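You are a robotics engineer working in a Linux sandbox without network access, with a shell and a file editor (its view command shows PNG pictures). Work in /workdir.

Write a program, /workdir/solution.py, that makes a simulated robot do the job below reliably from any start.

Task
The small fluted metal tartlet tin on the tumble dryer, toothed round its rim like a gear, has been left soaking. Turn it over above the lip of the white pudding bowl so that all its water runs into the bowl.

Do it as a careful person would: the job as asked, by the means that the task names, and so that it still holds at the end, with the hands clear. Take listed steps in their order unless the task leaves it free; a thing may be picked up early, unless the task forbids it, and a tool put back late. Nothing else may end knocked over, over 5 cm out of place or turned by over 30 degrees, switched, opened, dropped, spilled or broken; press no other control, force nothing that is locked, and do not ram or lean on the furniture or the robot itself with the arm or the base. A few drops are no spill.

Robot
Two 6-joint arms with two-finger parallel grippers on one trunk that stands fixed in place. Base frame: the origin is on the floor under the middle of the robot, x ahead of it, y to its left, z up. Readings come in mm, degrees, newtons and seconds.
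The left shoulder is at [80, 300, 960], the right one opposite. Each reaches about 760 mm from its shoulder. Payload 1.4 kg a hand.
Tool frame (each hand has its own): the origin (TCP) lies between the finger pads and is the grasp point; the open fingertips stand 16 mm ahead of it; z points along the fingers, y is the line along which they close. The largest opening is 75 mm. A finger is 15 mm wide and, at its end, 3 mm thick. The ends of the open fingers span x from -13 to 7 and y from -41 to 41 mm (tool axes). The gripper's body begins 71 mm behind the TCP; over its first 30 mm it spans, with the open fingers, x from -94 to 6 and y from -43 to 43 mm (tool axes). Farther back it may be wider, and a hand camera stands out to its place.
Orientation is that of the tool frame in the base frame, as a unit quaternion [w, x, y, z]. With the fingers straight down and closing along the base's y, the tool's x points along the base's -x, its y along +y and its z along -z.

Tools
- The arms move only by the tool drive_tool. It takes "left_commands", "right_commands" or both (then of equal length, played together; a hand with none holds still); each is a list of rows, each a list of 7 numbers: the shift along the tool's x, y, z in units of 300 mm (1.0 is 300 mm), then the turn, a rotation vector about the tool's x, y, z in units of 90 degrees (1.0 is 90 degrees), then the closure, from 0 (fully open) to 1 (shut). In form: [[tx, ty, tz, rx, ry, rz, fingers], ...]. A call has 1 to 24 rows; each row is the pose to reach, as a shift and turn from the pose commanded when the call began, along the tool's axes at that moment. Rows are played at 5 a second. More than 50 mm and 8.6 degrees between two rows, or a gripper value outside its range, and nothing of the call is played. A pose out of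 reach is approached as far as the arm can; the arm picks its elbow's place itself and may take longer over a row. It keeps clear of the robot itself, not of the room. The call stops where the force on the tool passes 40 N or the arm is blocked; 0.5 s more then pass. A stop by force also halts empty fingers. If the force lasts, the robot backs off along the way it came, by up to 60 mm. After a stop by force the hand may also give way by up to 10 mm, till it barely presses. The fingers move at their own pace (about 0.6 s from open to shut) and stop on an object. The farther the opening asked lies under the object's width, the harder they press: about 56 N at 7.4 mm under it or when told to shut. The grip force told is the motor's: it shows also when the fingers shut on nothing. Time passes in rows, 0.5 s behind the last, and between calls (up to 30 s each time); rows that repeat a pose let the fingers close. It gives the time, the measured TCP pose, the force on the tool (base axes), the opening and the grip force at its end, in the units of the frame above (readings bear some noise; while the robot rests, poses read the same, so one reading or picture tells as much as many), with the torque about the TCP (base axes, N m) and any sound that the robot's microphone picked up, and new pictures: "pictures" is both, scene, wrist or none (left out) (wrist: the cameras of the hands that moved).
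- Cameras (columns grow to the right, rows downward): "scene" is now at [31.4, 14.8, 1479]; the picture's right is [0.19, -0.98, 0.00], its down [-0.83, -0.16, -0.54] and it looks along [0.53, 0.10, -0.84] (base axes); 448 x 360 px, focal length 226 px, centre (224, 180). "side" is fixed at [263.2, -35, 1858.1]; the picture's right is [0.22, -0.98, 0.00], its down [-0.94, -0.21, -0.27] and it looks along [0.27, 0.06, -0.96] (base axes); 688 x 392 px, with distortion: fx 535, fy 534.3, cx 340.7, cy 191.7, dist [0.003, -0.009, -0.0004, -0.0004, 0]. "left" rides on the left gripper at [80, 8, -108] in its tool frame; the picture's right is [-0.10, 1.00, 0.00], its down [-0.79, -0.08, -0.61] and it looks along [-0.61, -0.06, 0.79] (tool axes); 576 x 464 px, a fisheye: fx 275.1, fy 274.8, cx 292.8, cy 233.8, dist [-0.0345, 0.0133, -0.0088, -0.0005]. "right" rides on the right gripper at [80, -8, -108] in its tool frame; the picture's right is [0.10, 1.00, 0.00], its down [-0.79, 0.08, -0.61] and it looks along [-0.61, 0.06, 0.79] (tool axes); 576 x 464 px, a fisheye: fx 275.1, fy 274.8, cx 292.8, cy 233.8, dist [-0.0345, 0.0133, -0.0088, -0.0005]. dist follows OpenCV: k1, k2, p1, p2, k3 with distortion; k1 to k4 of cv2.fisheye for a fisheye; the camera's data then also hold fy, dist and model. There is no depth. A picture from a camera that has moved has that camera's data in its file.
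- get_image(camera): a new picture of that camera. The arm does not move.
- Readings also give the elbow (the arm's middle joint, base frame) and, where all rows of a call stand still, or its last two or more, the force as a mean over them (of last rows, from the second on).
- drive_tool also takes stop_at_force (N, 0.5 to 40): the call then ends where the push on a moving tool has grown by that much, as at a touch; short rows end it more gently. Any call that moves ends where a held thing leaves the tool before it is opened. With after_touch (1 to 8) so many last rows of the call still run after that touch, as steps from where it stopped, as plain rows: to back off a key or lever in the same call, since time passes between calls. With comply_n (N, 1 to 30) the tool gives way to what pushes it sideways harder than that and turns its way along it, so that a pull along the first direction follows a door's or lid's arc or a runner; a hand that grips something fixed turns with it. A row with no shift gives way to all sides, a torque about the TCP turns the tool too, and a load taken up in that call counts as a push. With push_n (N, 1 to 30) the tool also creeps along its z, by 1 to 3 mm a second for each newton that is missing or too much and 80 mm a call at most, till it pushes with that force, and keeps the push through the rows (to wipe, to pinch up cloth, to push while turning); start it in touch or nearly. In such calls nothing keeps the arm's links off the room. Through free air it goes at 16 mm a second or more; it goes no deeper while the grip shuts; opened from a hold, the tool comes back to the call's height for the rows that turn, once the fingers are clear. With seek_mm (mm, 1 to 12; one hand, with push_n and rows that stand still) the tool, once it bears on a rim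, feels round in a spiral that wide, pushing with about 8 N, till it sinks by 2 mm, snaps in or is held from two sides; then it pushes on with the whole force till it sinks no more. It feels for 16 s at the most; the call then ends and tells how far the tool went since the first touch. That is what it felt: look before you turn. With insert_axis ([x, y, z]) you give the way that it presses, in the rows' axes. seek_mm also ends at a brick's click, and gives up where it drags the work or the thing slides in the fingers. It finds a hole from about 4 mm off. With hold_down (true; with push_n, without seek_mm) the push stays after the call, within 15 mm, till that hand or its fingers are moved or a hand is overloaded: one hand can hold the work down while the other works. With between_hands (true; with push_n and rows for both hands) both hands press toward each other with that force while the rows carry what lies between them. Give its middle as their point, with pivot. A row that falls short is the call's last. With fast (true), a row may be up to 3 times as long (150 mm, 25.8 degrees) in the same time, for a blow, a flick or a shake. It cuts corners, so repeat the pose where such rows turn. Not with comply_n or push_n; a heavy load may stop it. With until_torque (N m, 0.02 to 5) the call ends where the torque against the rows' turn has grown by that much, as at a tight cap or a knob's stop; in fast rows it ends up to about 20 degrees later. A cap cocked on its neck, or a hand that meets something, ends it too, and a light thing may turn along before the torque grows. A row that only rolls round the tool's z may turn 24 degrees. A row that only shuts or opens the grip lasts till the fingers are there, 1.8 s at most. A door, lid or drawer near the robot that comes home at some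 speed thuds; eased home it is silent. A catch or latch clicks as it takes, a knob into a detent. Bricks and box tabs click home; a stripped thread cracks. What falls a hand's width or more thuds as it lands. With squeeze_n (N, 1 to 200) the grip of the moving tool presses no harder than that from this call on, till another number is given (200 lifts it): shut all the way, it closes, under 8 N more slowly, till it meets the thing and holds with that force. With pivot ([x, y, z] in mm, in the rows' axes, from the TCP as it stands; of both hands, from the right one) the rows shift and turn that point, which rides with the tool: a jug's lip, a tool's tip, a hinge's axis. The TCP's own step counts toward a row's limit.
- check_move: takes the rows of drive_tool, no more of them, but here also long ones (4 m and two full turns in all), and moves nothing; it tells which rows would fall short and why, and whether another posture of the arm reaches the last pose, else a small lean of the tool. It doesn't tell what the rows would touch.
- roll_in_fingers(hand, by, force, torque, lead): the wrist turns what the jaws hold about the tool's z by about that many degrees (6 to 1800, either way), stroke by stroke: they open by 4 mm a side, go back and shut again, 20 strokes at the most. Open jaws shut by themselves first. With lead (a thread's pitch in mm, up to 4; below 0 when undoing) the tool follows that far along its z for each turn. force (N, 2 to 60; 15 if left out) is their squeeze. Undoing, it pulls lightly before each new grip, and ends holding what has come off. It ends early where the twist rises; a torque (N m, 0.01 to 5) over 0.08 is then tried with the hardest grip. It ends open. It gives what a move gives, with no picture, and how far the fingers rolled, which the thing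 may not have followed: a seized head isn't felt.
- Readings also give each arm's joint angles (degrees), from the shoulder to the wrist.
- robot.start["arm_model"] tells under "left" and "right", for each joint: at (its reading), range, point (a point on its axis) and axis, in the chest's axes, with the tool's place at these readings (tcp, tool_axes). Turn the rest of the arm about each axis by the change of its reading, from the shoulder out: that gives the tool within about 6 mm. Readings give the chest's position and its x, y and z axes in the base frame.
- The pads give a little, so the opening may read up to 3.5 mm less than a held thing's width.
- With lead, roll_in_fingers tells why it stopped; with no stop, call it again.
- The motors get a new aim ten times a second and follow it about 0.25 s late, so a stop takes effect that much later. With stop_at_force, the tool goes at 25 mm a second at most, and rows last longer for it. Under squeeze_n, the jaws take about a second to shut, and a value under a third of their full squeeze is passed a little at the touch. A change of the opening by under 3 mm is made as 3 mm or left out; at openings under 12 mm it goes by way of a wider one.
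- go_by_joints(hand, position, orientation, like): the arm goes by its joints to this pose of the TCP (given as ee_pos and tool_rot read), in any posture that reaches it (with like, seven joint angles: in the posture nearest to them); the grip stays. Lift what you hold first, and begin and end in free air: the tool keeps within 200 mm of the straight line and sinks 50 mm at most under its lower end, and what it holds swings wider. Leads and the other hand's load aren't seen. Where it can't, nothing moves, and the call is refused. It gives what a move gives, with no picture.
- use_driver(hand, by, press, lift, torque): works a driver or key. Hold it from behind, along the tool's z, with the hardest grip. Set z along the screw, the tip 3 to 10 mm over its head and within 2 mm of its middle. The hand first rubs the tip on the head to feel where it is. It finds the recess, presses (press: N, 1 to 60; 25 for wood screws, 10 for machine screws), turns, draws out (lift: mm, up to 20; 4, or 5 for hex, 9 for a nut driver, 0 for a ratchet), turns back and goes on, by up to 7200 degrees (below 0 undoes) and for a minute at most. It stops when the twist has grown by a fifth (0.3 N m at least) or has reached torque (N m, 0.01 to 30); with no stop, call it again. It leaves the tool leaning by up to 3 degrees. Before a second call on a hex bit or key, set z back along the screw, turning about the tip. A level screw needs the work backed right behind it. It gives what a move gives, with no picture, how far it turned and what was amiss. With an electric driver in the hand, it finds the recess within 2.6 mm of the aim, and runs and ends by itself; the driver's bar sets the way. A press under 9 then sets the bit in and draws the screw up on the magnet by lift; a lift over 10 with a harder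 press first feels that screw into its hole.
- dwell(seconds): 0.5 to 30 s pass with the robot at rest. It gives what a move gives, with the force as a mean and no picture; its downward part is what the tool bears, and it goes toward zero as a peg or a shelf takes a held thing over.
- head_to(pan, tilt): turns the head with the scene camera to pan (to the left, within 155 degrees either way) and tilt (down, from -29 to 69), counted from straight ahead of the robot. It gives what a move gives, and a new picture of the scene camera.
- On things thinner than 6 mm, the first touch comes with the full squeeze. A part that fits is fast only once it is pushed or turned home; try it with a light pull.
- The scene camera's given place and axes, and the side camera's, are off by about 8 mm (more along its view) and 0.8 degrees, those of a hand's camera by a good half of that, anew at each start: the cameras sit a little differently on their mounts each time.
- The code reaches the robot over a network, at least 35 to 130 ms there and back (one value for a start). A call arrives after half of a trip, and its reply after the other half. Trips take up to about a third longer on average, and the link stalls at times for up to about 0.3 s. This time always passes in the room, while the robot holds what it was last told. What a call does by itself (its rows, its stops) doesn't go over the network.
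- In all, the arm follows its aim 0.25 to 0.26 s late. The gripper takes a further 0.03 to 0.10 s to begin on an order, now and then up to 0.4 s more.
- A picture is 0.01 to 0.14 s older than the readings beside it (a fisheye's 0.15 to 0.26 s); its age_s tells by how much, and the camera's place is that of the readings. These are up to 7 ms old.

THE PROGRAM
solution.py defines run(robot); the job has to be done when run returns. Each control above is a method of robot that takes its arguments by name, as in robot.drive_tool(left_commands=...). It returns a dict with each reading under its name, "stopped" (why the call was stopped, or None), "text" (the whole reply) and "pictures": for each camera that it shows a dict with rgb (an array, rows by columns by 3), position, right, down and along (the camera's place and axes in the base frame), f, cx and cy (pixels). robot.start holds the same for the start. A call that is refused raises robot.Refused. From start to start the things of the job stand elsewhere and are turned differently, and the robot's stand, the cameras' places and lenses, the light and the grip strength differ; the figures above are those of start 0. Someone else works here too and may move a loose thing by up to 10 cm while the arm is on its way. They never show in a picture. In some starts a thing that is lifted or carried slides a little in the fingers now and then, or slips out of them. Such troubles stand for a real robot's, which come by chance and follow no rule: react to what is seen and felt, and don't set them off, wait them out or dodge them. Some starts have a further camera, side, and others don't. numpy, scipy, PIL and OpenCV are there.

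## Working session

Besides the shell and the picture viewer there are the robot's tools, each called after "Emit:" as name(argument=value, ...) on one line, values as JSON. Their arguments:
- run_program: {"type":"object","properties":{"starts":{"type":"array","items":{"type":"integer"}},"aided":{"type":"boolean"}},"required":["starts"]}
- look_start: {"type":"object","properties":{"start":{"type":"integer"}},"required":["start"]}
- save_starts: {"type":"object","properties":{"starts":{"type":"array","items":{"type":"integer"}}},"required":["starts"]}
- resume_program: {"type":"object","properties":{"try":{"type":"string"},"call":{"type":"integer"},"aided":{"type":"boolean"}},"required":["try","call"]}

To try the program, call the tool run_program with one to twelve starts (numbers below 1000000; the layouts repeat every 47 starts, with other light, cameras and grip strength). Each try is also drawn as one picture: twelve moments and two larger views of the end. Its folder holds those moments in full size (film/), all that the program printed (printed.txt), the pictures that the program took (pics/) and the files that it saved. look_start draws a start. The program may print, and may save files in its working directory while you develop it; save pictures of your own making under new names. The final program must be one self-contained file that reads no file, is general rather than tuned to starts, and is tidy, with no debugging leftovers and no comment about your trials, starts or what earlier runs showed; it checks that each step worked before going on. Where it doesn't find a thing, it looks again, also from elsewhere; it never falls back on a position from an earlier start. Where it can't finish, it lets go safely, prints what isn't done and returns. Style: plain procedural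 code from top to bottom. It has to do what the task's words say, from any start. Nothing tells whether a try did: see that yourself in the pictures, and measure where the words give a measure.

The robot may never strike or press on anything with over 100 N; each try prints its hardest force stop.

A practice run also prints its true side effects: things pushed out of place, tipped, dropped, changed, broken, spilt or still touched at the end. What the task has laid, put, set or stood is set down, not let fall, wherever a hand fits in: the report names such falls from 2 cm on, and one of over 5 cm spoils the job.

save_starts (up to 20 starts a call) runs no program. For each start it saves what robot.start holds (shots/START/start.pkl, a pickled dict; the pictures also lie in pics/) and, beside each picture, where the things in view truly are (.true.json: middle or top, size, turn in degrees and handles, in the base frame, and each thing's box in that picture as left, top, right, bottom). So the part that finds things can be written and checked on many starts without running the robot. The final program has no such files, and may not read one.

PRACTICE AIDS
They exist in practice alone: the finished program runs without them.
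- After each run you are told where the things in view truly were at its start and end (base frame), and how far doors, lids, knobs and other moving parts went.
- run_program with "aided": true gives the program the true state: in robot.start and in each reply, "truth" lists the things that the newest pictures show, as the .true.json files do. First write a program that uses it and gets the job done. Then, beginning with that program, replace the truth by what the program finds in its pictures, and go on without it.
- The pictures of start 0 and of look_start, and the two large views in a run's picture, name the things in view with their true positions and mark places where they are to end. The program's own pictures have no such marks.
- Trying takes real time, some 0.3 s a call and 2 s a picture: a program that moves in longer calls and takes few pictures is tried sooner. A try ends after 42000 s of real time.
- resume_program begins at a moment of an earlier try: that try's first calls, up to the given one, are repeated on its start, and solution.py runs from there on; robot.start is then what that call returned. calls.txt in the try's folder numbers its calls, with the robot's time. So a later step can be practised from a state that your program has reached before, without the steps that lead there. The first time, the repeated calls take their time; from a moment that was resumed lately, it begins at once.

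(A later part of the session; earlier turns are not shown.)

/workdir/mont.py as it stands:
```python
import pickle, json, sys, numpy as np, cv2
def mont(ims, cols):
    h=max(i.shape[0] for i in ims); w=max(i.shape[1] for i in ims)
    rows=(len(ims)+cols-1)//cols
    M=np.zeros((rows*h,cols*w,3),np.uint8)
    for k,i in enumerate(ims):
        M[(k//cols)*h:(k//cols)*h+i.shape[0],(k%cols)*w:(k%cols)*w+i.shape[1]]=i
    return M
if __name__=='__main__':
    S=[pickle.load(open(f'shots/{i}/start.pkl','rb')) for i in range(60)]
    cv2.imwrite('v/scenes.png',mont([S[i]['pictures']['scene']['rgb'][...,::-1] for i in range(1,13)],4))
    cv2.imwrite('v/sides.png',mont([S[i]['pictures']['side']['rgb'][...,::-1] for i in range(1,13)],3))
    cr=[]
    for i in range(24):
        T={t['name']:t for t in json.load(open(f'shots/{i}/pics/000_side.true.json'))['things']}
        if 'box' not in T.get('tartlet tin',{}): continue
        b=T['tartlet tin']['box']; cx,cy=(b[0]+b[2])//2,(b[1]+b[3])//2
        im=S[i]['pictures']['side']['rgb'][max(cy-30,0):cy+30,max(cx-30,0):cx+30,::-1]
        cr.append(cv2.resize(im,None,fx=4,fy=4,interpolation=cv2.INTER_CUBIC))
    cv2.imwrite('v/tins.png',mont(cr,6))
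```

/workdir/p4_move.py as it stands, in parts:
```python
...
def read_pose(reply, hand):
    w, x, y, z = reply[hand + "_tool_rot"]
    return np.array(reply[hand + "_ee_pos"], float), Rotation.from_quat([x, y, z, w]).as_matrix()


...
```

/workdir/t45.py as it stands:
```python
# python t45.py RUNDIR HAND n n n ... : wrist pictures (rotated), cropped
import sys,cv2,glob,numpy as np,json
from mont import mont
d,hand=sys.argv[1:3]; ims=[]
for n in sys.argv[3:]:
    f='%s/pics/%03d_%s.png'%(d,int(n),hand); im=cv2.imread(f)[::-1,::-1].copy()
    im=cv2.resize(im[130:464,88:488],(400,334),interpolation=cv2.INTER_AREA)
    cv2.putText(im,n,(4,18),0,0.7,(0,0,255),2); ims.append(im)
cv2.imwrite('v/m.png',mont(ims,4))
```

View /workdir/v/m.png

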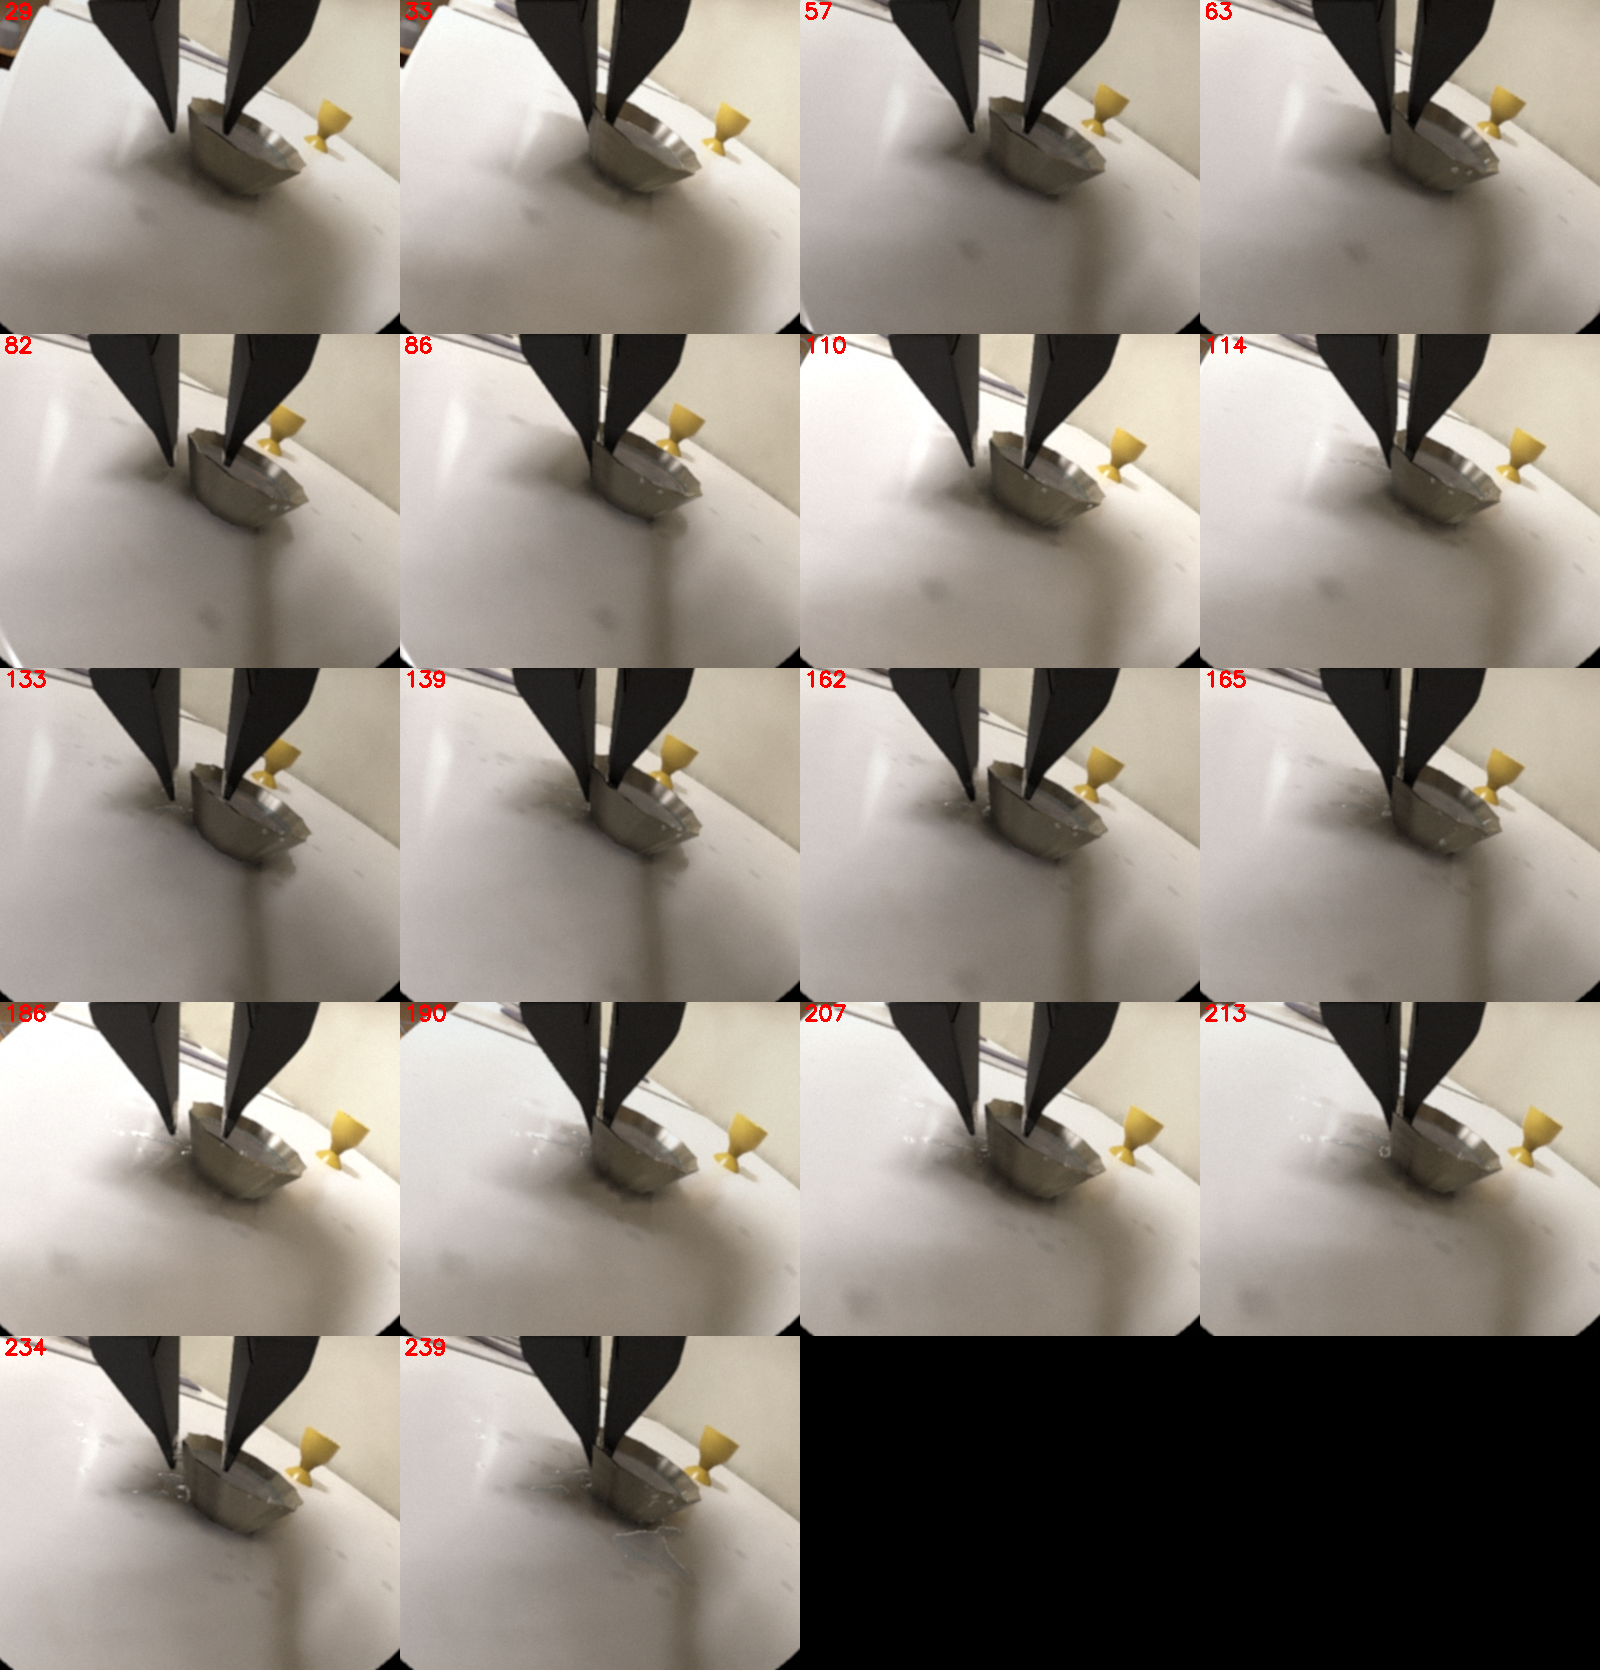

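```bash
cd /workdir && cat p1_geom.py && sed -n 1,110p p3_plan.py && cat e10.py && tail -22 runs/045_start225/calls.txt
```

```text
"""Empty the tartlet tin into the pudding bowl and stand it back on the dryer.

Lengths are in mm and angles in degrees. A pose is a pair (position, rotation matrix).
"""
import cv2
import numpy as np
from scipy.optimize import least_squares
from scipy.spatial import cKDTree
from scipy.spatial.transform import Rotation

SIDE = {"left": 1, "right": -1}
UP = np.array([0.0, 0.0, 1.0])
TOP, TOP_WIDTH = 850.0, 600.0
TIN_RADIUS, TIN_FOOT, TIN_HEIGHT = 32.5, 20.5, 24.3
BOWL_RADIUS, BOWL_HEIGHT = 73.0, 59.0
CLUTTER_HEIGHT = 60.0
RIM_LEVEL = TOP + TIN_HEIGHT
LIP_LEVEL = TOP + BOWL_HEIGHT


# ---------------------------------------------------------------- geometry

def turn(vector):
    """Rotation matrix of a rotation vector given in degrees."""
    return Rotation.from_rotvec(np.radians(vector)).as_matrix()


def turn_between(start, end):
    """Rotation vector (degrees, base axes) that leads from one orientation to another."""
    return np.degrees(Rotation.from_matrix(end @ start.T).as_rotvec())


def heading(yaw):
    return np.array([np.cos(np.radians(yaw)), np.sin(np.radians(yaw)), 0.0])


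def hand_axes(yaw, pitch, roll=0.0):
    """Tool axes with the fingers `pitch` below the level; at no roll the camera hangs underneath."""
    return turn([0, 0, yaw]) @ turn([0, pitch + 90, 0]) @ turn([0, 0, roll])


def facing(axes):
    """Yaw and pitch of the fingers."""
    return np.degrees(np.arctan2(axes[1, 2], axes[0, 2])), np.degrees(np.arcsin(-axes[2, 2]))


def ring(radius, height=0.0, count=48):
    angles = np.arange(count) * 2 * np.pi / count
    return np.stack([radius * np.cos(angles), radius * np.sin(angles), np.full(count, height)], 1)


def grid(xs, ys, zs):
    return np.stack(np.meshgrid(xs, ys, zs, indexing="ij"), -1).reshape(-1, 3).astype(float)



# ---------------------------------------------------------------- planning

JOINT_LOW = np.array([-118.0, -88.0, -88.0, -88.0, -88.0, -118.0])
JOINT_HIGH = np.array([118.0, 118.0, 161.0, 88.0, 88.0, 118.0])
UPPER_ARM, FOREARM = 264.0, 252.2
WALL_SLOPE, WALL_RADIUS = np.radians(24), 29.0
PINCH_OPENING = 24.0
# A grip is (yaw, pitch, side): the fingers pinch the tin's wall, and the tin lies to their left (1) or right (-1).
# For each pitch: its cost, and how far down the wall the TCP goes. Flat pitches reach farther but need the front edge.
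PINCHES = {45: (0, 3), 40: (8, 2.5), 35: (25, 2), 27: (50, 0.5), 20: (90, -1)}
SECOND_GRIP_COST = 70
# What a grip costs by the stretch that the arm has left, and by the berth that the hand gives to other things.
GRIP_REACHES = ((0, 16), (15, 10), (40, 4), (200, -5), (400, -20))
GRIP_BERTHS = ((0, 30), (15, 20), (40, 12))
# Stations on the way to a grip: how far up the wall's slope, and how far back.
STATIONS = ((115, 50), (85, 35), (55, 20), (16, 0))
# The water leaves over the rim across from the fingers and this far round towards the front, tipped by so much a row.
LIP_SLANT, TILT_STEP = 30, 4
# Ways to reach the bowl: their cost, how far short of its middle the water falls, and the stretch that is left.
POUR_REACHES = ((0, 0, 20), (6, 8, 16), (15, 14, 10), (35, 20, 5), (80, 28, 5), (150, 36, 4), (300, 44, 3), (500, 52, 2))


def reach_left(arm, position, axes):
    """Millimetres of stretch and degrees of joint travel that the arm has to spare at a pose."""
    axes = axes @ arm["lean"].T
    wrist = position - arm["offset"] - axes @ [44.0, 0.0, 166.3] - arm["shoulder"]
    yaw = np.degrees(np.arctan2(wrist[1], wrist[0]))
    pitch, swing, roll = Rotation.from_matrix(hand_axes(yaw, 0).T @ axes).as_euler("YXZ", degrees=True)
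    out = np.hypot(wrist[0], wrist[1]) - 20 - 74 * np.cos(np.radians(pitch))
    up = wrist[2] + 74 * np.sin(np.radians(pitch))
    stretch = np.hypot(out, up)
    side = np.clip(stretch, 60, UPPER_ARM + FOREARM - 0.01)
    bend = 180 - np.degrees(np.arccos((UPPER_ARM ** 2 + FOREARM ** 2 - side ** 2) / (2 * UPPER_ARM * FOREARM)))
    rise = np.degrees(np.arctan2(up, out) + np.arccos((UPPER_ARM ** 2 + side ** 2 - FOREARM ** 2) / (2 * UPPER_ARM * side)))
    joints = np.array([yaw, 90 - rise, bend, pitch + rise - bend - 13.75, swing, roll])
    return UPPER_ARM + FOREARM - stretch, np.minimum(joints - JOINT_LOW, JOINT_HIGH - joints).min()


def reachable(arm, poses, spare):
    return all(np.all(np.array(reach_left(arm, *pose)) > [spare, 3]) for pose in poses)


def bearing(arm, place):
    """Direction from the arm's shoulder to a place."""
    way = place - arm["offset"] - arm["shoulder"]
    return np.degrees(np.arctan2(way[1], way[0]))


def within_reach(arm, position, axes, spare):
    """The position, drawn in towards the shoulder as far as it takes to leave that much stretch to spare."""
    for _ in range(3):
        position = position - max(0, spare - reach_left(arm, position, axes)[0]) * heading(bearing(arm, position))
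    return position


def hand_points(gap):
    """Points over the fingers, the gripper's body, the wrist and the camera, in the tool frame."""
    inner = gap / 2
    parts = [grid([-5, 7], [inner, inner + 4], [0, 14]), grid([-26, -10, 7], [inner, inner + 9], [-14]),
             grid([-38, -15, 7], [inner, inner + 16], [-34]), grid([-62, -40, -16, 7], [0, 25, inner + 24], [-55, -72]),
             grid([-94, -70, -44, -20, 6], [0, 22, 43], [-72, -101]), grid([-80, -44, -8], [0, 36], [-130, -160, -190]),
             grid([-90, -44, 2], [0, 45], [-230, -280]), grid([30, 52, 73], [0, 20], [-116, -132]),
             grid([89], [0, 20], [-104]), grid([101], [0, 20], [-120])]
    return np.concatenate([part * [1, side, 1] for part in parts for side in (1, -1)])


def held_points(hold):
    """Points over the shut hand and the tin in it, in the tool frame."""
    return np.r_[hand_points(2), TIN_SHAPE[::3] @ hold[1].T + hold[0]]


def headroom(world, points, pose, berth):
    """How far the points, riding with the tool, stay above the top and what stands within `berth` of them."""
    points = points @ pose[1].T + pose[0]
    levels = np.where(points[:, 0] > world["corner"][0] - berth - 15, TOP, TOP - 200)
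    if len(world["clutter"]):
        levels[cKDTree(world["clutter"][:, :2]).query(points[:, :2])[0] < berth] = TOP + CLUTTER_HEIGHT
    from_bowl = np.hypot(*(points - world["bowl"]).T[:2])
    levels[from_bowl < BOWL_RADIUS + berth] = world["bowl"][2]
    levels[from_bowl < BOWL_RADIUS - berth] = world["bowl"][2] - 8
    return (points[:, 2] - levels).min()


def up_the_wall(axes):
    """The steepest way up between the fingers."""
    way = UP - axes[2, 1] * axes[:, 1]
    return way / np.linalg.norm(way)


def grip_pose(tin, grip, up=0.0, back=0.0):
    """Pose that pinches a tin with its rim's middle at `tin`, or one that stands up and back from it."""
    yaw, pitch, side = grip
    axes = hand_axes(yaw, pitch, side * np.degrees(np.arcsin(np.sin(WALL_SLOPE) / np.cos(np.radians(pitch)))))
    outward = -side * axes[:, 1] * [1, 1, 0] / np.cos(WALL_SLOPE)
    return tin + WALL_RADIUS * outward + (up - PINCHES[pitch][1]) * up_the_wall(axes) - back * heading(yaw), axes


def best_grip(world, arm, tin, pitch, side, shun=None):
    """Cost and grip for the best way to come at a tin there. The cost is infinite if there is none.

    With `shun`, a yaw at which the fingers shut on a corner of the fluted wall, only yaws about 30 degrees off it count.
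    """
    best = np.inf, (bearing(arm, tin), pitch, side)
    points = hand_points(PINCH_OPENING)
    for swing in sorted(range(-60, 61, 5), key=abs):
        cost, grip = PINCHES[pitch][0] + abs(swing) * 0.4, (bearing(arm, tin) + swing - 10 * side, pitch, side)
        if cost > best[0]:
            break
def note(*a): pass
def thing(r,name): return [x for x in r.get('truth',[]) if x['name']==name]
def show(tag,r,h='right'):
    p,a=read_pose(r,h); t=thing(r,'tartlet tin')
    print(tag,'t%.1f'%r['time'],p.round(1),'gap',r[h+'_finger_gap'],r[h+'_grasp_force'],[(x['centre'],x['yaw'],x['tilt']) for x in t])
def run(robot):
    r=robot.drive_tool(right_commands=[[0,0,0,0,0,0,1-24/75]],pictures='wrist'); show('down',r)
    for op in (16,13,12,11,10,9,8,7,6,5,4,3,2,1):
        r=robot.drive_tool(right_commands=[[0,0,0,0,0,0,1-op/75]],squeeze_n=7 if op>12 else 56,pictures='wrist'); show(str(op),r)
    r=robot.drive_tool(right_commands=[[0,0,0,0,0,0,1.0]]*4,squeeze_n=56,pictures='wrist'); show('shut',r)
191 223.9 s get_image
192 226.2 s drive_tool
193 226.9 s drive_tool
194 227.0 s get_image
195 229.4 s drive_tool
196 229.5 s get_image
197 230.7 s drive_tool
198 231.6 s drive_tool
199 232.3 s drive_tool
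200 233.5 s drive_tool
201 234.7 s drive_tool
202 234.7 s get_image
203 237.2 s drive_tool
204 238.6 s drive_tool
205 240.2 s drive_tool
206 241.7 s drive_tool
207 241.8 s get_image
208 243.4 s drive_tool
209 245.6 s drive_tool
210 246.9 s drive_tool
211 250.1 s drive_tool
212 250.2 s get_image
```

```bash
cd /workdir && cat > e12.py <<'EOF'
def note(*a): pass
def thing(r,name): return [x for x in r.get('truth',[]) if x['name']==name]
def show(tag,r,h='right'):
    p,a=read_pose(r,h); t=thing(r,'tartlet tin')
    print(tag,'t%.1f'%r['time'],p.round(1),'gap',r[h+'_finger_gap'],r[h+'_grasp_force'],[(x['centre'],x['yaw'],x['tilt']) for x in t])
def run(robot):
    r=robot.get_image(camera='right'); show('down',r)
    for op,sq in SEQ:
        if op<0: op=r['right_finger_gap']-op
        r=robot.drive_tool(right_commands=[[0,0,0,0,0,0,1-op/75]]*4,squeeze_n=sq,pictures='wrist'); show('%.1f %s'%(op,sq),r)
SEQ=((0,3),(0,56),(-4,56),(0,56))
EOF
cat p1_geom.py p2_see.py p2b_scene.py p2c_wrist.py p3_plan.py p4_move.py e12.py > solution.py
```

```text
(no output)
```

Emit:
resume_program(try="045_start225", call=202, aided=true)

```text
start 225: the program crashed; ended at 235 s after 1 calls; force stops 0; side effects: none; picture: runs/046_start225/film.png
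truly, at the start (base frame, mm): tartlet tin middle [461.0, -85.0, 863.0], turned 69.0 degrees; pudding bowl middle [447.0, -259.0, 880.0], turned -74.0 degrees; washing machine start button middle [364.0, 295.0, 760.0], slid to -0.0 (shut 0.0, open 2.0); tumble dryer start button middle [344.0, -335.0, 760.0], slid to -0.0 (shut 0.0, open 2.0); tumble dryer power button middle [344.0, -230.0, 760.0], slid to -0.0 (shut 0.0, open 2.0); washing machine power button middle [364.0, 400.0, 760.0], slid to -0.0 (shut 0.0, open 2.0); tumble dryer water tank middle [418.0, 108.0, 768.0], slid to 0.0 (shut 0.0, open 200.0); sock middle [619.0, 398.0, 855.0], its own corners (two of the hem, then the upper outer ends) [[476.0, 527.0, 859.0], [553.0, 336.0, 852.0], [800.0, 313.0, 853.0], [799.0, 393.0, 855.0]], the middle of its top edge [571.0, 418.0, 852.0], 100% lying open; tumble dryer program dial middle [336.0, -75.0, 776.0], turned to -0.0 degrees (shut 0.0, open 315.0); washing machine program dial middle [356.0, 555.0, 776.0], turned to -0.0 degrees (shut 0.0, open 315.0); egg cup middle [670.0, -19.0, 877.0], turned -180.0 degrees; sock middle [619.0, 668.0, 855.0], its own corners (two of the hem, then the upper outer ends) [[476.0, 797.0, 859.0], [553.0, 606.0, 852.0], [800.0, 583.0, 853.0], [799.0, 663.0, 855.0]], the middle of its top edge [571.0, 688.0, 852.0], 100% lying open
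truly, at the end (base frame, mm): tartlet tin middle [495.0, -53.0, 863.0], turned 117.0 degrees; pudding bowl middle [447.0, -259.0, 880.0], turned -74.0 degrees; tumble dryer program dial middle [336.0, -75.0, 776.0], turned to -0.0 degrees (shut 0.0, open 315.0); tumble dryer water tank middle [418.0, 108.0, 768.0], slid to 0.0 (shut 0.0, open 200.0); egg cup middle [670.0, -19.0, 877.0], turned -180.0 degrees; washing machine power button middle [364.0, 400.0, 760.0], slid to -0.0 (shut 0.0, open 2.0); sock middle [619.0, 398.0, 855.0], its own corners (two of the hem, then the upper outer ends) [[476.0, 527.0, 859.0], [553.0, 336.0, 852.0], [800.0, 313.0, 853.0], [799.0, 393.0, 855.0]], the middle of its top edge [571.0, 418.0, 852.0], 100% lying open; washing machine start button middle [364.0, 295.0, 760.0], slid to -0.0 (shut 0.0, open 2.0); washing machine program dial middle [356.0, 555.0, 776.0], turned to -0.0 degrees (shut 0.0, open 315.0); sock middle [619.0, 668.0, 855.0], its own corners (two of the hem, then the upper outer ends) [[476.0, 797.0, 859.0], [553.0, 606.0, 852.0], [800.0, 583.0, 853.0], [799.0, 663.0, 855.0]], the middle of its top edge [571.0, 688.0, 852.0], 100% lying open; washing machine soap drawer middle [447.0, 736.0, 770.0], slid to 0.0 (shut 0.0, open 200.0)
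truly, parts that move: washing machine start button slides from 0 (shut) to 2 (open) mm: -0 at the start, -0 to -0 on the way, -0 at the end; tumble dryer start button slides from 0 (shut) to 2 (open) mm: -0 at the start, -0 to -0 on the way, -0 at the end; tumble dryer power button slides from 0 (shut) to 2 (open) mm: -0 at the start, -0 to -0 on the way, -0 at the end; washing machine power button slides from 0 (shut) to 2 (open) mm: -0 at the start, -0 to -0 on the way, -0 at the end; tumble dryer water tank slides from 0 (shut) to 200 (open) mm: 0 at the start, 0 to 0 on the way, 0 at the end; tumble dryer program dial turns from 0 (shut) to 315 (open) degrees: -0 at the start, -0 to -0 on the way, -0 at the end; washing machine program dial turns from 0 (shut) to 315 (open) degrees: -0 at the start, -0 to -0 on the way, -0 at the end; washing machine soap drawer slides from 0 (shut) to 200 (open) mm: 0 at the start, 0 to 0 on the way, 0 at the end
Traceback (most recent call last):
  File "solution.py", line 687, in run
    r=robot.get_image(camera='right'); show('down',r)
                                       ~~~~^^^^^^^^^^
  File "solution.py", line 684, in show
    p,a=read_pose(r,h); t=thing(r,'tartlet tin')
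        ~~~~~~~~~^^^^^
  File "solution.py", line 542, in read_pose
    w, x, y, z = reply[hand + "_tool_rot"]
                 ~~~~~^^^^^^^^^^^^^^^^^^^^
KeyError: 'right_tool_rot'
```

```bash
cd /workdir && sed -i "s/r=robot.get_image(camera='right'); show('down',r)/r=robot.get_image(camera='right'); print([(x['centre'],x['yaw'],x['tilt']) for x in thing(r,'tartlet tin')])/" e12.py && cat p1_geom.py p2_see.py p2b_scene.py p2c_wrist.py p3_plan.py p4_move.py e12.py > solution.py && tail -8 solution.py
```

```text
    p,a=read_pose(r,h); t=thing(r,'tartlet tin')
    print(tag,'t%.1f'%r['time'],p.round(1),'gap',r[h+'_finger_gap'],r[h+'_grasp_force'],[(x['centre'],x['yaw'],x['tilt']) for x in t])
def run(robot):
    r=robot.get_image(camera='right'); print([(x['centre'],x['yaw'],x['tilt']) for x in thing(r,'tartlet tin')])
    for op,sq in SEQ:
        if op<0: op=r['right_finger_gap']-op
        r=robot.drive_tool(right_commands=[[0,0,0,0,0,0,1-op/75]]*4,squeeze_n=sq,pictures='wrist'); show('%.1f %s'%(op,sq),r)
SEQ=((0,3),(0,56),(-4,56),(0,56))
```

Emit:
resume_program(try="045_start225", call=202, aided=true)

```text
start 225: the program ran to its end; ended at 242 s after 5 calls; force stops 0; side effects: tartlet tin is still touched; something was spilt; picture: runs/047_start225/film.png
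truly, at the start (base frame, mm): tartlet tin middle [461.0, -85.0, 863.0], turned 69.0 degrees; pudding bowl middle [447.0, -259.0, 880.0], turned -74.0 degrees; washing machine start button middle [364.0, 295.0, 760.0], slid to -0.0 (shut 0.0, open 2.0); tumble dryer start button middle [344.0, -335.0, 760.0], slid to -0.0 (shut 0.0, open 2.0); tumble dryer power button middle [344.0, -230.0, 760.0], slid to -0.0 (shut 0.0, open 2.0); washing machine power button middle [364.0, 400.0, 760.0], slid to -0.0 (shut 0.0, open 2.0); tumble dryer water tank middle [418.0, 108.0, 768.0], slid to 0.0 (shut 0.0, open 200.0); sock middle [619.0, 398.0, 855.0], its own corners (two of the hem, then the upper outer ends) [[476.0, 527.0, 859.0], [553.0, 336.0, 852.0], [800.0, 313.0, 853.0], [799.0, 393.0, 855.0]], the middle of its top edge [571.0, 418.0, 852.0], 100% lying open; tumble dryer program dial middle [336.0, -75.0, 776.0], turned to -0.0 degrees (shut 0.0, open 315.0); washing machine program dial middle [356.0, 555.0, 776.0], turned to -0.0 degrees (shut 0.0, open 315.0); egg cup middle [670.0, -19.0, 877.0], turned -180.0 degrees; sock middle [619.0, 668.0, 855.0], its own corners (two of the hem, then the upper outer ends) [[476.0, 797.0, 859.0], [553.0, 606.0, 852.0], [800.0, 583.0, 853.0], [799.0, 663.0, 855.0]], the middle of its top edge [571.0, 688.0, 852.0], 100% lying open
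truly, at the end (base frame, mm): tartlet tin middle [502.0, -49.0, 863.0], turned 105.0 degrees; pudding bowl middle [447.0, -259.0, 880.0], turned -74.0 degrees; tumble dryer program dial middle [336.0, -75.0, 776.0], turned to -0.0 degrees (shut 0.0, open 315.0); tumble dryer water tank middle [418.0, 108.0, 768.0], slid to 0.0 (shut 0.0, open 200.0); egg cup middle [670.0, -19.0, 877.0], turned -180.0 degrees; washing machine power button middle [364.0, 400.0, 760.0], slid to -0.0 (shut 0.0, open 2.0); sock middle [619.0, 398.0, 855.0], its own corners (two of the hem, then the upper outer ends) [[476.0, 527.0, 859.0], [553.0, 336.0, 852.0], [800.0, 313.0, 853.0], [799.0, 393.0, 855.0]], the middle of its top edge [571.0, 418.0, 852.0], 100% lying open; washing machine program dial middle [356.0, 555.0, 776.0], turned to -0.0 degrees (shut 0.0, open 315.0); sock middle [619.0, 668.0, 855.0], its own corners (two of the hem, then the upper outer ends) [[476.0, 797.0, 859.0], [553.0, 606.0, 852.0], [800.0, 583.0, 853.0], [799.0, 663.0, 855.0]], the middle of its top edge [571.0, 688.0, 852.0], 100% lying open; washing machine soap drawer middle [447.0, 736.0, 770.0], slid to 0.0 (shut 0.0, open 200.0)
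truly, parts that move: washing machine start button slides from 0 (shut) to 2 (open) mm: -0 at the start, -0 to -0 on the way, -0 at the end; tumble dryer start button slides from 0 (shut) to 2 (open) mm: -0 at the start, -0 to -0 on the way, -0 at the end; tumble dryer power button slides from 0 (shut) to 2 (open) mm: -0 at the start, -0 to -0 on the way, -0 at the end; washing machine power button slides from 0 (shut) to 2 (open) mm: -0 at the start, -0 to -0 on the way, -0 at the end; tumble dryer water tank slides from 0 (shut) to 200 (open) mm: 0 at the start, 0 to 0 on the way, 0 at the end; tumble dryer program dial turns from 0 (shut) to 315 (open) degrees: -0 at the start, -0 to -0 on the way, -0 at the end; washing machine program dial turns from 0 (shut) to 315 (open) degrees: -0 at the start, -0 to -0 on the way, -0 at the end; washing machine soap drawer slides from 0 (shut) to 200 (open) mm: 0 at the start, 0 to 0 on the way, 0 at the end
[([495.0, -53.0, 863.0], 117.0, 0)]
0.0 3 t237.3 [479.6 -31.1 878. ] gap 2.2 18.6 [([501.0, -49.0, 863.0], 106.0, 2)]
0.0 56 t238.7 [479.6 -31.  877.9] gap 2.2 18.3 [([501.0, -49.0, 863.0], 106.0, 2)]
6.2 56 t240.1 [479.  -31.9 876.7] gap 6.7 0.0 [([501.0, -49.0, 863.0], 106.0, 0)]
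0.0 56 t241.6 [479.9 -31.2 877.7] gap 2.2 55.2 [([502.0, -49.0, 863.0], 105.0, 2)]
```

```bash
cd /workdir && ls runs/047_start225/pics | grep right.png; python t45.py runs/047_start225 right $(ls runs/047_start225/pics | grep right.png | tail -5 | cut -c1-3 | sed 's/^0*//;s/^$/0/')
```

```text
236_right.png
237_right.png
238_right.png
239_right.png
240_right.png
241_right.png
```

View /workdir/v/m.png

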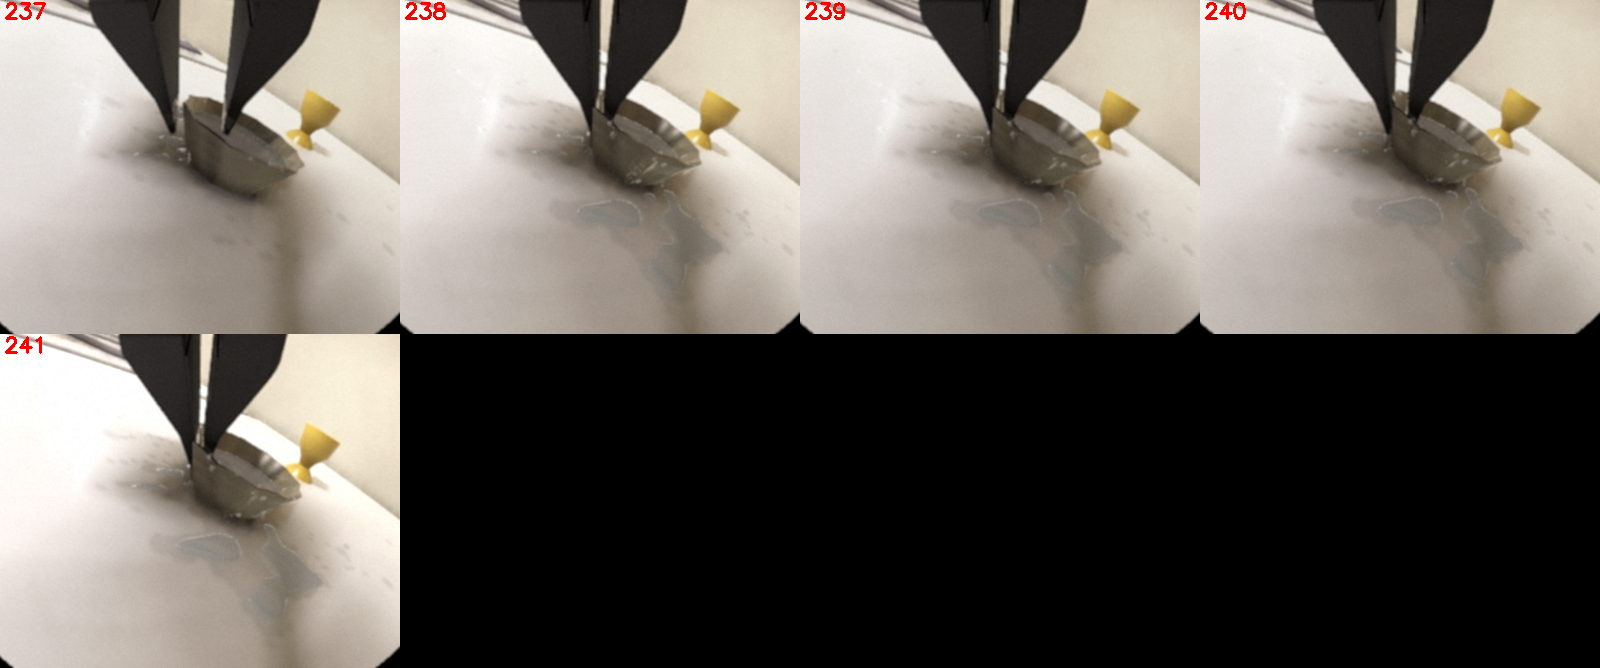

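```bash
cd /workdir; for s in 231 234; do echo $s; cat runs/045_start$s/notes.txt; ls runs/045_start$s/pics | tail -4; done; cat runs/040_start22*/notes.txt; sed -n 110,206p p3_plan.py; cat dev.py
```

```text
231
 0 yaw   21 phase  -2 soft 9.1 5.1 firm 7.9 50.1 [ 1 -5 1 0 5]
 1 yaw   11 phase -10 soft 8.9 5.6 weak 8.9 6.3 firm 7.5 51.8 [ 8 0 1 -6 4]
 2 yaw    1 phase -16 soft 6.8 1.7 firm 5.2 51.8 [ 2 -7 0 1 1]
 3 yaw   17 phase  -7 soft 8.3 6.0 firm 7.4 52.6 [ 5 1 1 -4 4]
 4 yaw   -3 phase -23 soft 5.4 6.6 firm 4.1 51.8 [ 4 -6 0 -3 1]
 5 yaw    7 phase -11 soft 9.0 4.3 firm 7.6 49.8 [ 6 -3 1 -4 3]
 6 yaw   25 phase  11 soft 8.5 5.8 firm 7.7 51.7 [-2 -5 1 -3 2]
 7 yaw   21 phase  11 soft 2.5 6.0 firm 1.8 52.0 [ 7  1  0 -22  1]
 8 yaw   11 phase  23 soft 2.6 5.6 firm 1.9 52.2 [ 2 -2 0 -8 2]
252_right.json
252_right.png
257_side.json
257_side.png
234
 0 yaw  -43 phase  -8 soft 9.0 5.7 weak 9.0 6.5 firm 7.6 56.2 [ 4 -5 1 -6 4]
 1 yaw  -53 phase -11 soft 7.4 47.8 firm 7.4 48.0 [ 3 -6 1 -5 4]
 2 yaw  -63 phase -15 soft 9.2 1.4 firm 7.4 51.9 [ 1 -8  1 -10  4]
 3 yaw  -47 phase  12 soft 2.8 5.3 firm 1.8 56.1 [ 0 -6  0 -18  1]
 4 yaw  -67 phase  10 soft 2.5 6.9 firm 1.6 55.9 [ -1 -7  0 -19  2]
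 5 yaw  -57 phase -21 soft 2.5 7.4 firm 1.6 55.6 [-1 -3 0 9 1]
 6 yaw  -39 phase -12 soft 8.3 4.3 firm 7.1 55.9 [ 1 -6 1 -3 3]
 7 yaw  -43 phase -12 soft 9.2 2.6 firm 7.6 54.2 [ 0 -6 1 -6 3]
 8 yaw  -53 phase -16 soft 8.3 2.4 firm 6.7 55.6 [ 1 -5 1 -4 3]
207_left.json
207_left.png
212_side.json
212_side.png
 0 yaw   32 phase  19 | 6.2 [5 2 1 2 3] | 6.2 | 6.2 | 6.2 [0 0 0 0 0]
the tin isn't where it was seen
 2 yaw    8 phase  -8 | 2.5 [ 7 4 0 20 1] | 2.5 | 2.2 | 1.7 [0 0 0 0 0]
 3 yaw   26 phase -10 | 2.5 [ 4 5 0 18 1] | 2.5 | 2.2 | 1.7 [0 0 0 0 1]
 4 yaw    2 phase   8 | 8.7 [ 5 2 0 11 2] | 8.1 | 8.1 | 8.1 [ 1 0 1 -1 1]
 5 yaw   14 phase   9 | 9.0 [ 5 4 1 11 2] | 7.8 | 7.8 | 7.8 [2 1 0 0 3]
 6 yaw   38 phase  22 | 2.5 [ 0 1 1 -9 3] | 2.5 | 2.2 | 1.7 [0 0 0 0 0]
 7 yaw   32 phase  26 | 2.2 [ 0 3 1 -4 3] | 2.2 | 2.0 | 1.7 [ 0 0 0 -1 0]
 8 yaw   20 phase  19 | 6.7 [6 3 1 3 4] | 5.9 | 5.6 | 4.8 [ 1 0 1 -3 2]
 9 yaw    8 phase   7 | 8.4 [ 6 4 0 16 1] | 7.6 | 7.6 | 7.6 [ 1 0 0 -1 0]
10 yaw   26 phase   9 | 7.3 [5 3 1 2 5] | 7.3 | 7.3 | 7.3 [0 0 0 0 0]
11 yaw    2 phase -18 | 2.5 [ 6 3 0 10 1] | 2.2 | 2.2 | 1.7 [1 0 0 1 0]
 0 yaw   30 phase -22 | 2.0 [5 1 0 9 1] | 2.0 | 2.0 | 2.0 [0 0 0 0 0]
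 1 yaw   18 phase  17 | 1.6 [ 4  1  0 -12  1] | 1.6 | 1.6 | 1.6 [1 0 0 0 0]
 2 yaw    6 phase  17 | 2.2 [ 5 -1  1 -11  3] | 2.2 | 1.9 | 1.6 [ 0 0 0 1 -1]
 3 yaw   24 phase -16 | 8.8 [ 8  2  0 -14  2] | 8.7 | 8.2 | 8.0 [0 0 0 0 0]
 4 yaw   -0 phase -26 | 2.5 [ 3 -3 0 6 1] | 2.4 | 2.1 | 1.8 [0 0 0 0 0]
 5 yaw   12 phase -19 | 7.3 [ 6 1 1 -7 3] | 7.2 | 6.8 | 6.4 [0 0 0 0 0]
 6 yaw   36 phase  10 | 7.8 [ 4 -2 0 -5 1] | 6.9 | 6.9 | 6.9 [0 1 1 0 1]
 7 yaw   30 phase  10 | 2.4 [ 8  2  0 -20  1] | 2.3 | 1.9 | 1.6 [0 0 0 0 0]
 8 yaw   18 phase  19 | 2.5 [ 6  1  0 -11  1] | 2.4 | 2.0 | 1.6 [0 0 0 0 0]
 9 yaw    6 phase  17 | 2.3 [ 3 -2  1 -11  3] | 2.2 | 1.8 | 1.6 [0 0 0 0 0]
10 yaw   24 phase -16 | 8.5 [ 7 2 0 -8 1] | 7.5 | 7.5 | 7.5 [1 1 1 0 2]
11 yaw   -0 phase  28 | 2.0 [ 2 -3 0 0 2] | 2.0 | 2.0 | 2.0 [0 0 0 0 0]
            break
        off_flat = 0 if shun is None else abs(abs(grip[0] - shun) - 30)
        if off_flat > 11:
            continue
        cost += 4 * off_flat
        way = [grip_pose(tin, grip, *station) for station in ((0, 0), *STATIONS)]
        cost += next((extra for extra, spare in GRIP_REACHES if reachable(arm, way, spare)), np.inf)
        if cost < best[0]:
            cost += next((extra for extra, berth in GRIP_BERTHS
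                          if all(headroom(world, points, pose, berth) > 0 for pose in way)), np.inf)
        if cost < best[0]:
            best = cost, grip
    return best


def planned_hold(pitch, side):
    """Pose of the tin in the tool frame after a grip as planned."""
    position, axes = grip_pose(np.zeros(3), (0, pitch, side))
    return -axes.T @ position, axes.T


def tilt_of(hold, axes):
    return np.degrees(np.arccos(np.clip((axes @ hold[1])[2, 2], -1, 1)))


def poses_over_bowl(world, hold, lip, aim, steps):
    """Poses at these (yaw, pitch, roll, least height) with the tin's lip over `aim` and everything above the bowl."""
    points, height = held_points(hold), 0.0
    for yaw, pitch, roll, least in steps:
        axes = hand_axes(yaw, pitch, roll)
        position = aim - axes @ lip
        height = max(height, least, position[2] + 22 - headroom(world, points, (position, axes), 22))
        yield np.array([position[0], position[1], height]), axes


def plan_tipping(world, arm, hold):
    """Cost, lip, aim and steps that tip the tin away from the fingers, as near to the bowl's middle as the arm reaches."""
    centre, up = hold[0], hold[1][:, 2]
    side = np.sign(centre[1])
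    away = turn(LIP_SLANT * side * up) @ (centre - (centre @ up) * up)
    away /= np.linalg.norm(away)
    lip = centre + TIN_RADIUS * away
    tilts = np.radians(np.arange(0, 86, TILT_STEP))[:, None]
    x, y, z = (np.cos(tilts) * up - np.sin(tilts) * away).T
    yaw = bearing(arm, world["bowl"])
    steps = np.c_[np.full(len(x), yaw - 20 * side), np.degrees(np.arcsin(-z)), np.degrees(np.arctan2(y, -x)), np.zeros(len(x))]
    for cost, short, spare in POUR_REACHES:
        aim = world["bowl"] - short * heading(yaw) + (8 - short / 4) * heading(yaw + 90 * side)
        if reachable(arm, poses_over_bowl(world, hold, lip, aim, steps[::3]), spare):
            return cost, lip, aim, steps
    return np.inf, None, None, None


def plan_turning_over(world, arm, lip, aim, last):
    """Steps that go on from the last one of the tipping and turn the tin as far over as the wrist allows."""
    endings = grid(range(-60, 61, 20), range(-35, 16, 5), range(108, 165, 6)) * [1, 1, np.sign(last[2])] + [last[0], 0, 0]
    endings = [np.r_[ending, last[3] + rise] for ending in endings for rise in (0, 70, 140)]
    endings.sort(key=lambda end: abs(end[0] - last[0]) / 10 + end[3] / 20 - min(tilt_of(arm["hold"], hand_axes(*end[:3])), 135))
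    for ending in endings:
        steps = last + (ending - last) * np.linspace(0, 1, 25)[1:, None] ** [1, 1, 1.5, 0.7]
        if all(reachable(arm, poses_over_bowl(world, arm["hold"], lip, aim, part), 4) for part in (steps[-1:], steps)):
            return steps
    return np.empty((0, 4))


def plan_pour(world, arm):
    """Poses that tip the water out and then turn the tin over. None if the bowl is too far."""
    _, lip, aim, steps = plan_tipping(world, arm, arm["hold"])
    if steps is None:
        return None
    height = list(poses_over_bowl(world, arm["hold"], lip, aim, steps))[-1][0][2]
    steps = np.r_[steps, plan_turning_over(world, arm, lip, aim, np.r_[steps[-1, :3], height])]
    return list(poses_over_bowl(world, arm["hold"], lip, aim, steps))


def plan_move(world, arms):
    """The arm and grip to take the tin with, and where to stand it for a second grip (or None to pour at once).

    None if there is no way.
    """
    ways = [(arm, pitch, side) for arm in arms for pitch in PINCHES for side in (1, -1)]
    firsts = [(*best_grip(world, arm, world["tin"], pitch, side), arm) for arm, pitch, side in ways]
    pours = [plan_tipping(world, arm, planned_hold(pitch, side))[0] if pitch < arm["too_steep"] else np.inf
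             for arm, pitch, side in ways]
    at_once = [(cost + pour_cost, arm, grip, None) for (cost, grip, arm), pour_cost in zip(firsts, pours)]
    best = min(at_once, key=lambda plan: plan[0])
    cost, grip, arm = min(firsts, key=lambda first: first[0])
    for place in world["corner"] + grid([55, 110], np.arange(-460, -79, 30), [TIN_HEIGHT]):
        moving = cost + SECOND_GRIP_COST + np.linalg.norm(place - world["tin"]) / 40
        if moving < best[0] and headroom(world, TIN_SHAPE, (place, np.eye(3)), 35) > -1:
            moving += best_grip(world, arm, place, *grip[1:])[0] - PINCHES[grip[1]][0]
            for (other, pitch, side), pour_cost in zip(ways, pours):
                if moving + pour_cost + PINCHES[pitch][0] < best[0]:
                    total = moving + pour_cost + best_grip(world, other, place, pitch, side)[0]
                    best = min(best, (total, arm, grip, place), key=lambda plan: plan[0])
    note("plan", best[0], best[1]["hand"], *best[2:])
    return best[1:] if best[0] < np.inf else None


# ---- development wrapper
import pickle as _pk, sys as _sys, time as _time, traceback as _tb
np.set_printoptions(precision=1, suppress=True, linewidth=200)
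_LOG = []; _NOW = [0.0]; _TXT = open("notes.txt", "w")
def note(*a):
    print("%.0f" % _NOW[0], *[np.round(x, 2) if isinstance(x, (float, np.floating)) else x for x in a], file=_TXT, flush=True)
class _Spy:
    def __init__(s, r): s.r = r; s.start = r.start; s.Refused = r.Refused; _LOG.append(("start", [], {}, r.start))
    def __getattr__(s, n):
        f = getattr(s.r, n)
        def g(**k):
            st = [fr.name for fr in _tb.extract_stack()[:-1] if fr.name in _NAMES]
            out = f(**k); _NOW[0] = out.get("time", _NOW[0]); _LOG.append((n, st, k, out))
            for l in out["text"].split("\n"):
                if any(w in l.lower() for w in ("sound", "short", "heard", "microph")): note("TEXT", l[:200])
            if out.get("stopped"): note("STOPPED", st, out["stopped"])
            return out
        return g
_NAMES = [k for k, v in list(globals().items()) if callable(v) and getattr(v, "__module__", "") == __name__ and k not in ("run", "note")]
_locate, _run, _survey, _align = locate, run, survey, align
def locate(camera, shape, centre, axes, span, hidden):
    out = _locate(camera, shape, centre, axes, span, hidden)
    st = [fr.name for fr in _tb.extract_stack()[:-1] if fr.name in _NAMES]
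    _LOG.append(("locate", st, dict(camera=camera, lip=shape is BOWL_LOOK, centre=centre, axes=axes, span=span, hidden=hidden > 0), out))
    note("see", st[-2] if len(st) > 1 else "", "lip" if shape is BOWL_LOOK else "tin", "d", out[0] - centre, "turn", turn_between(axes, out[1]), out[2])
    return out
def survey(camera):
    w = _survey(camera)
    note("survey", w and (w["tin"][:2], w["bowl"][:2], w["corner"][:2], len(w["clutter"]), round(w["clearness"], 2), round(float(w["shade"]), 2)))
    return w
def run(robot):
    try:
        spy = _Spy(robot); _run(spy)
        if "side" in robot.start["pictures"]: spy.get_image(camera="side")
    finally:
        note("end"); _pk.dump(_LOG, open("log.pkl", "wb"))
_drive = drive
def drive(arm, poses, **o):
    if _PICS and "pour" in [fr.name for fr in _tb.extract_stack()]: o["pictures"] = "wrist"
    return _drive(arm, poses, **o)
_PICS = False
```

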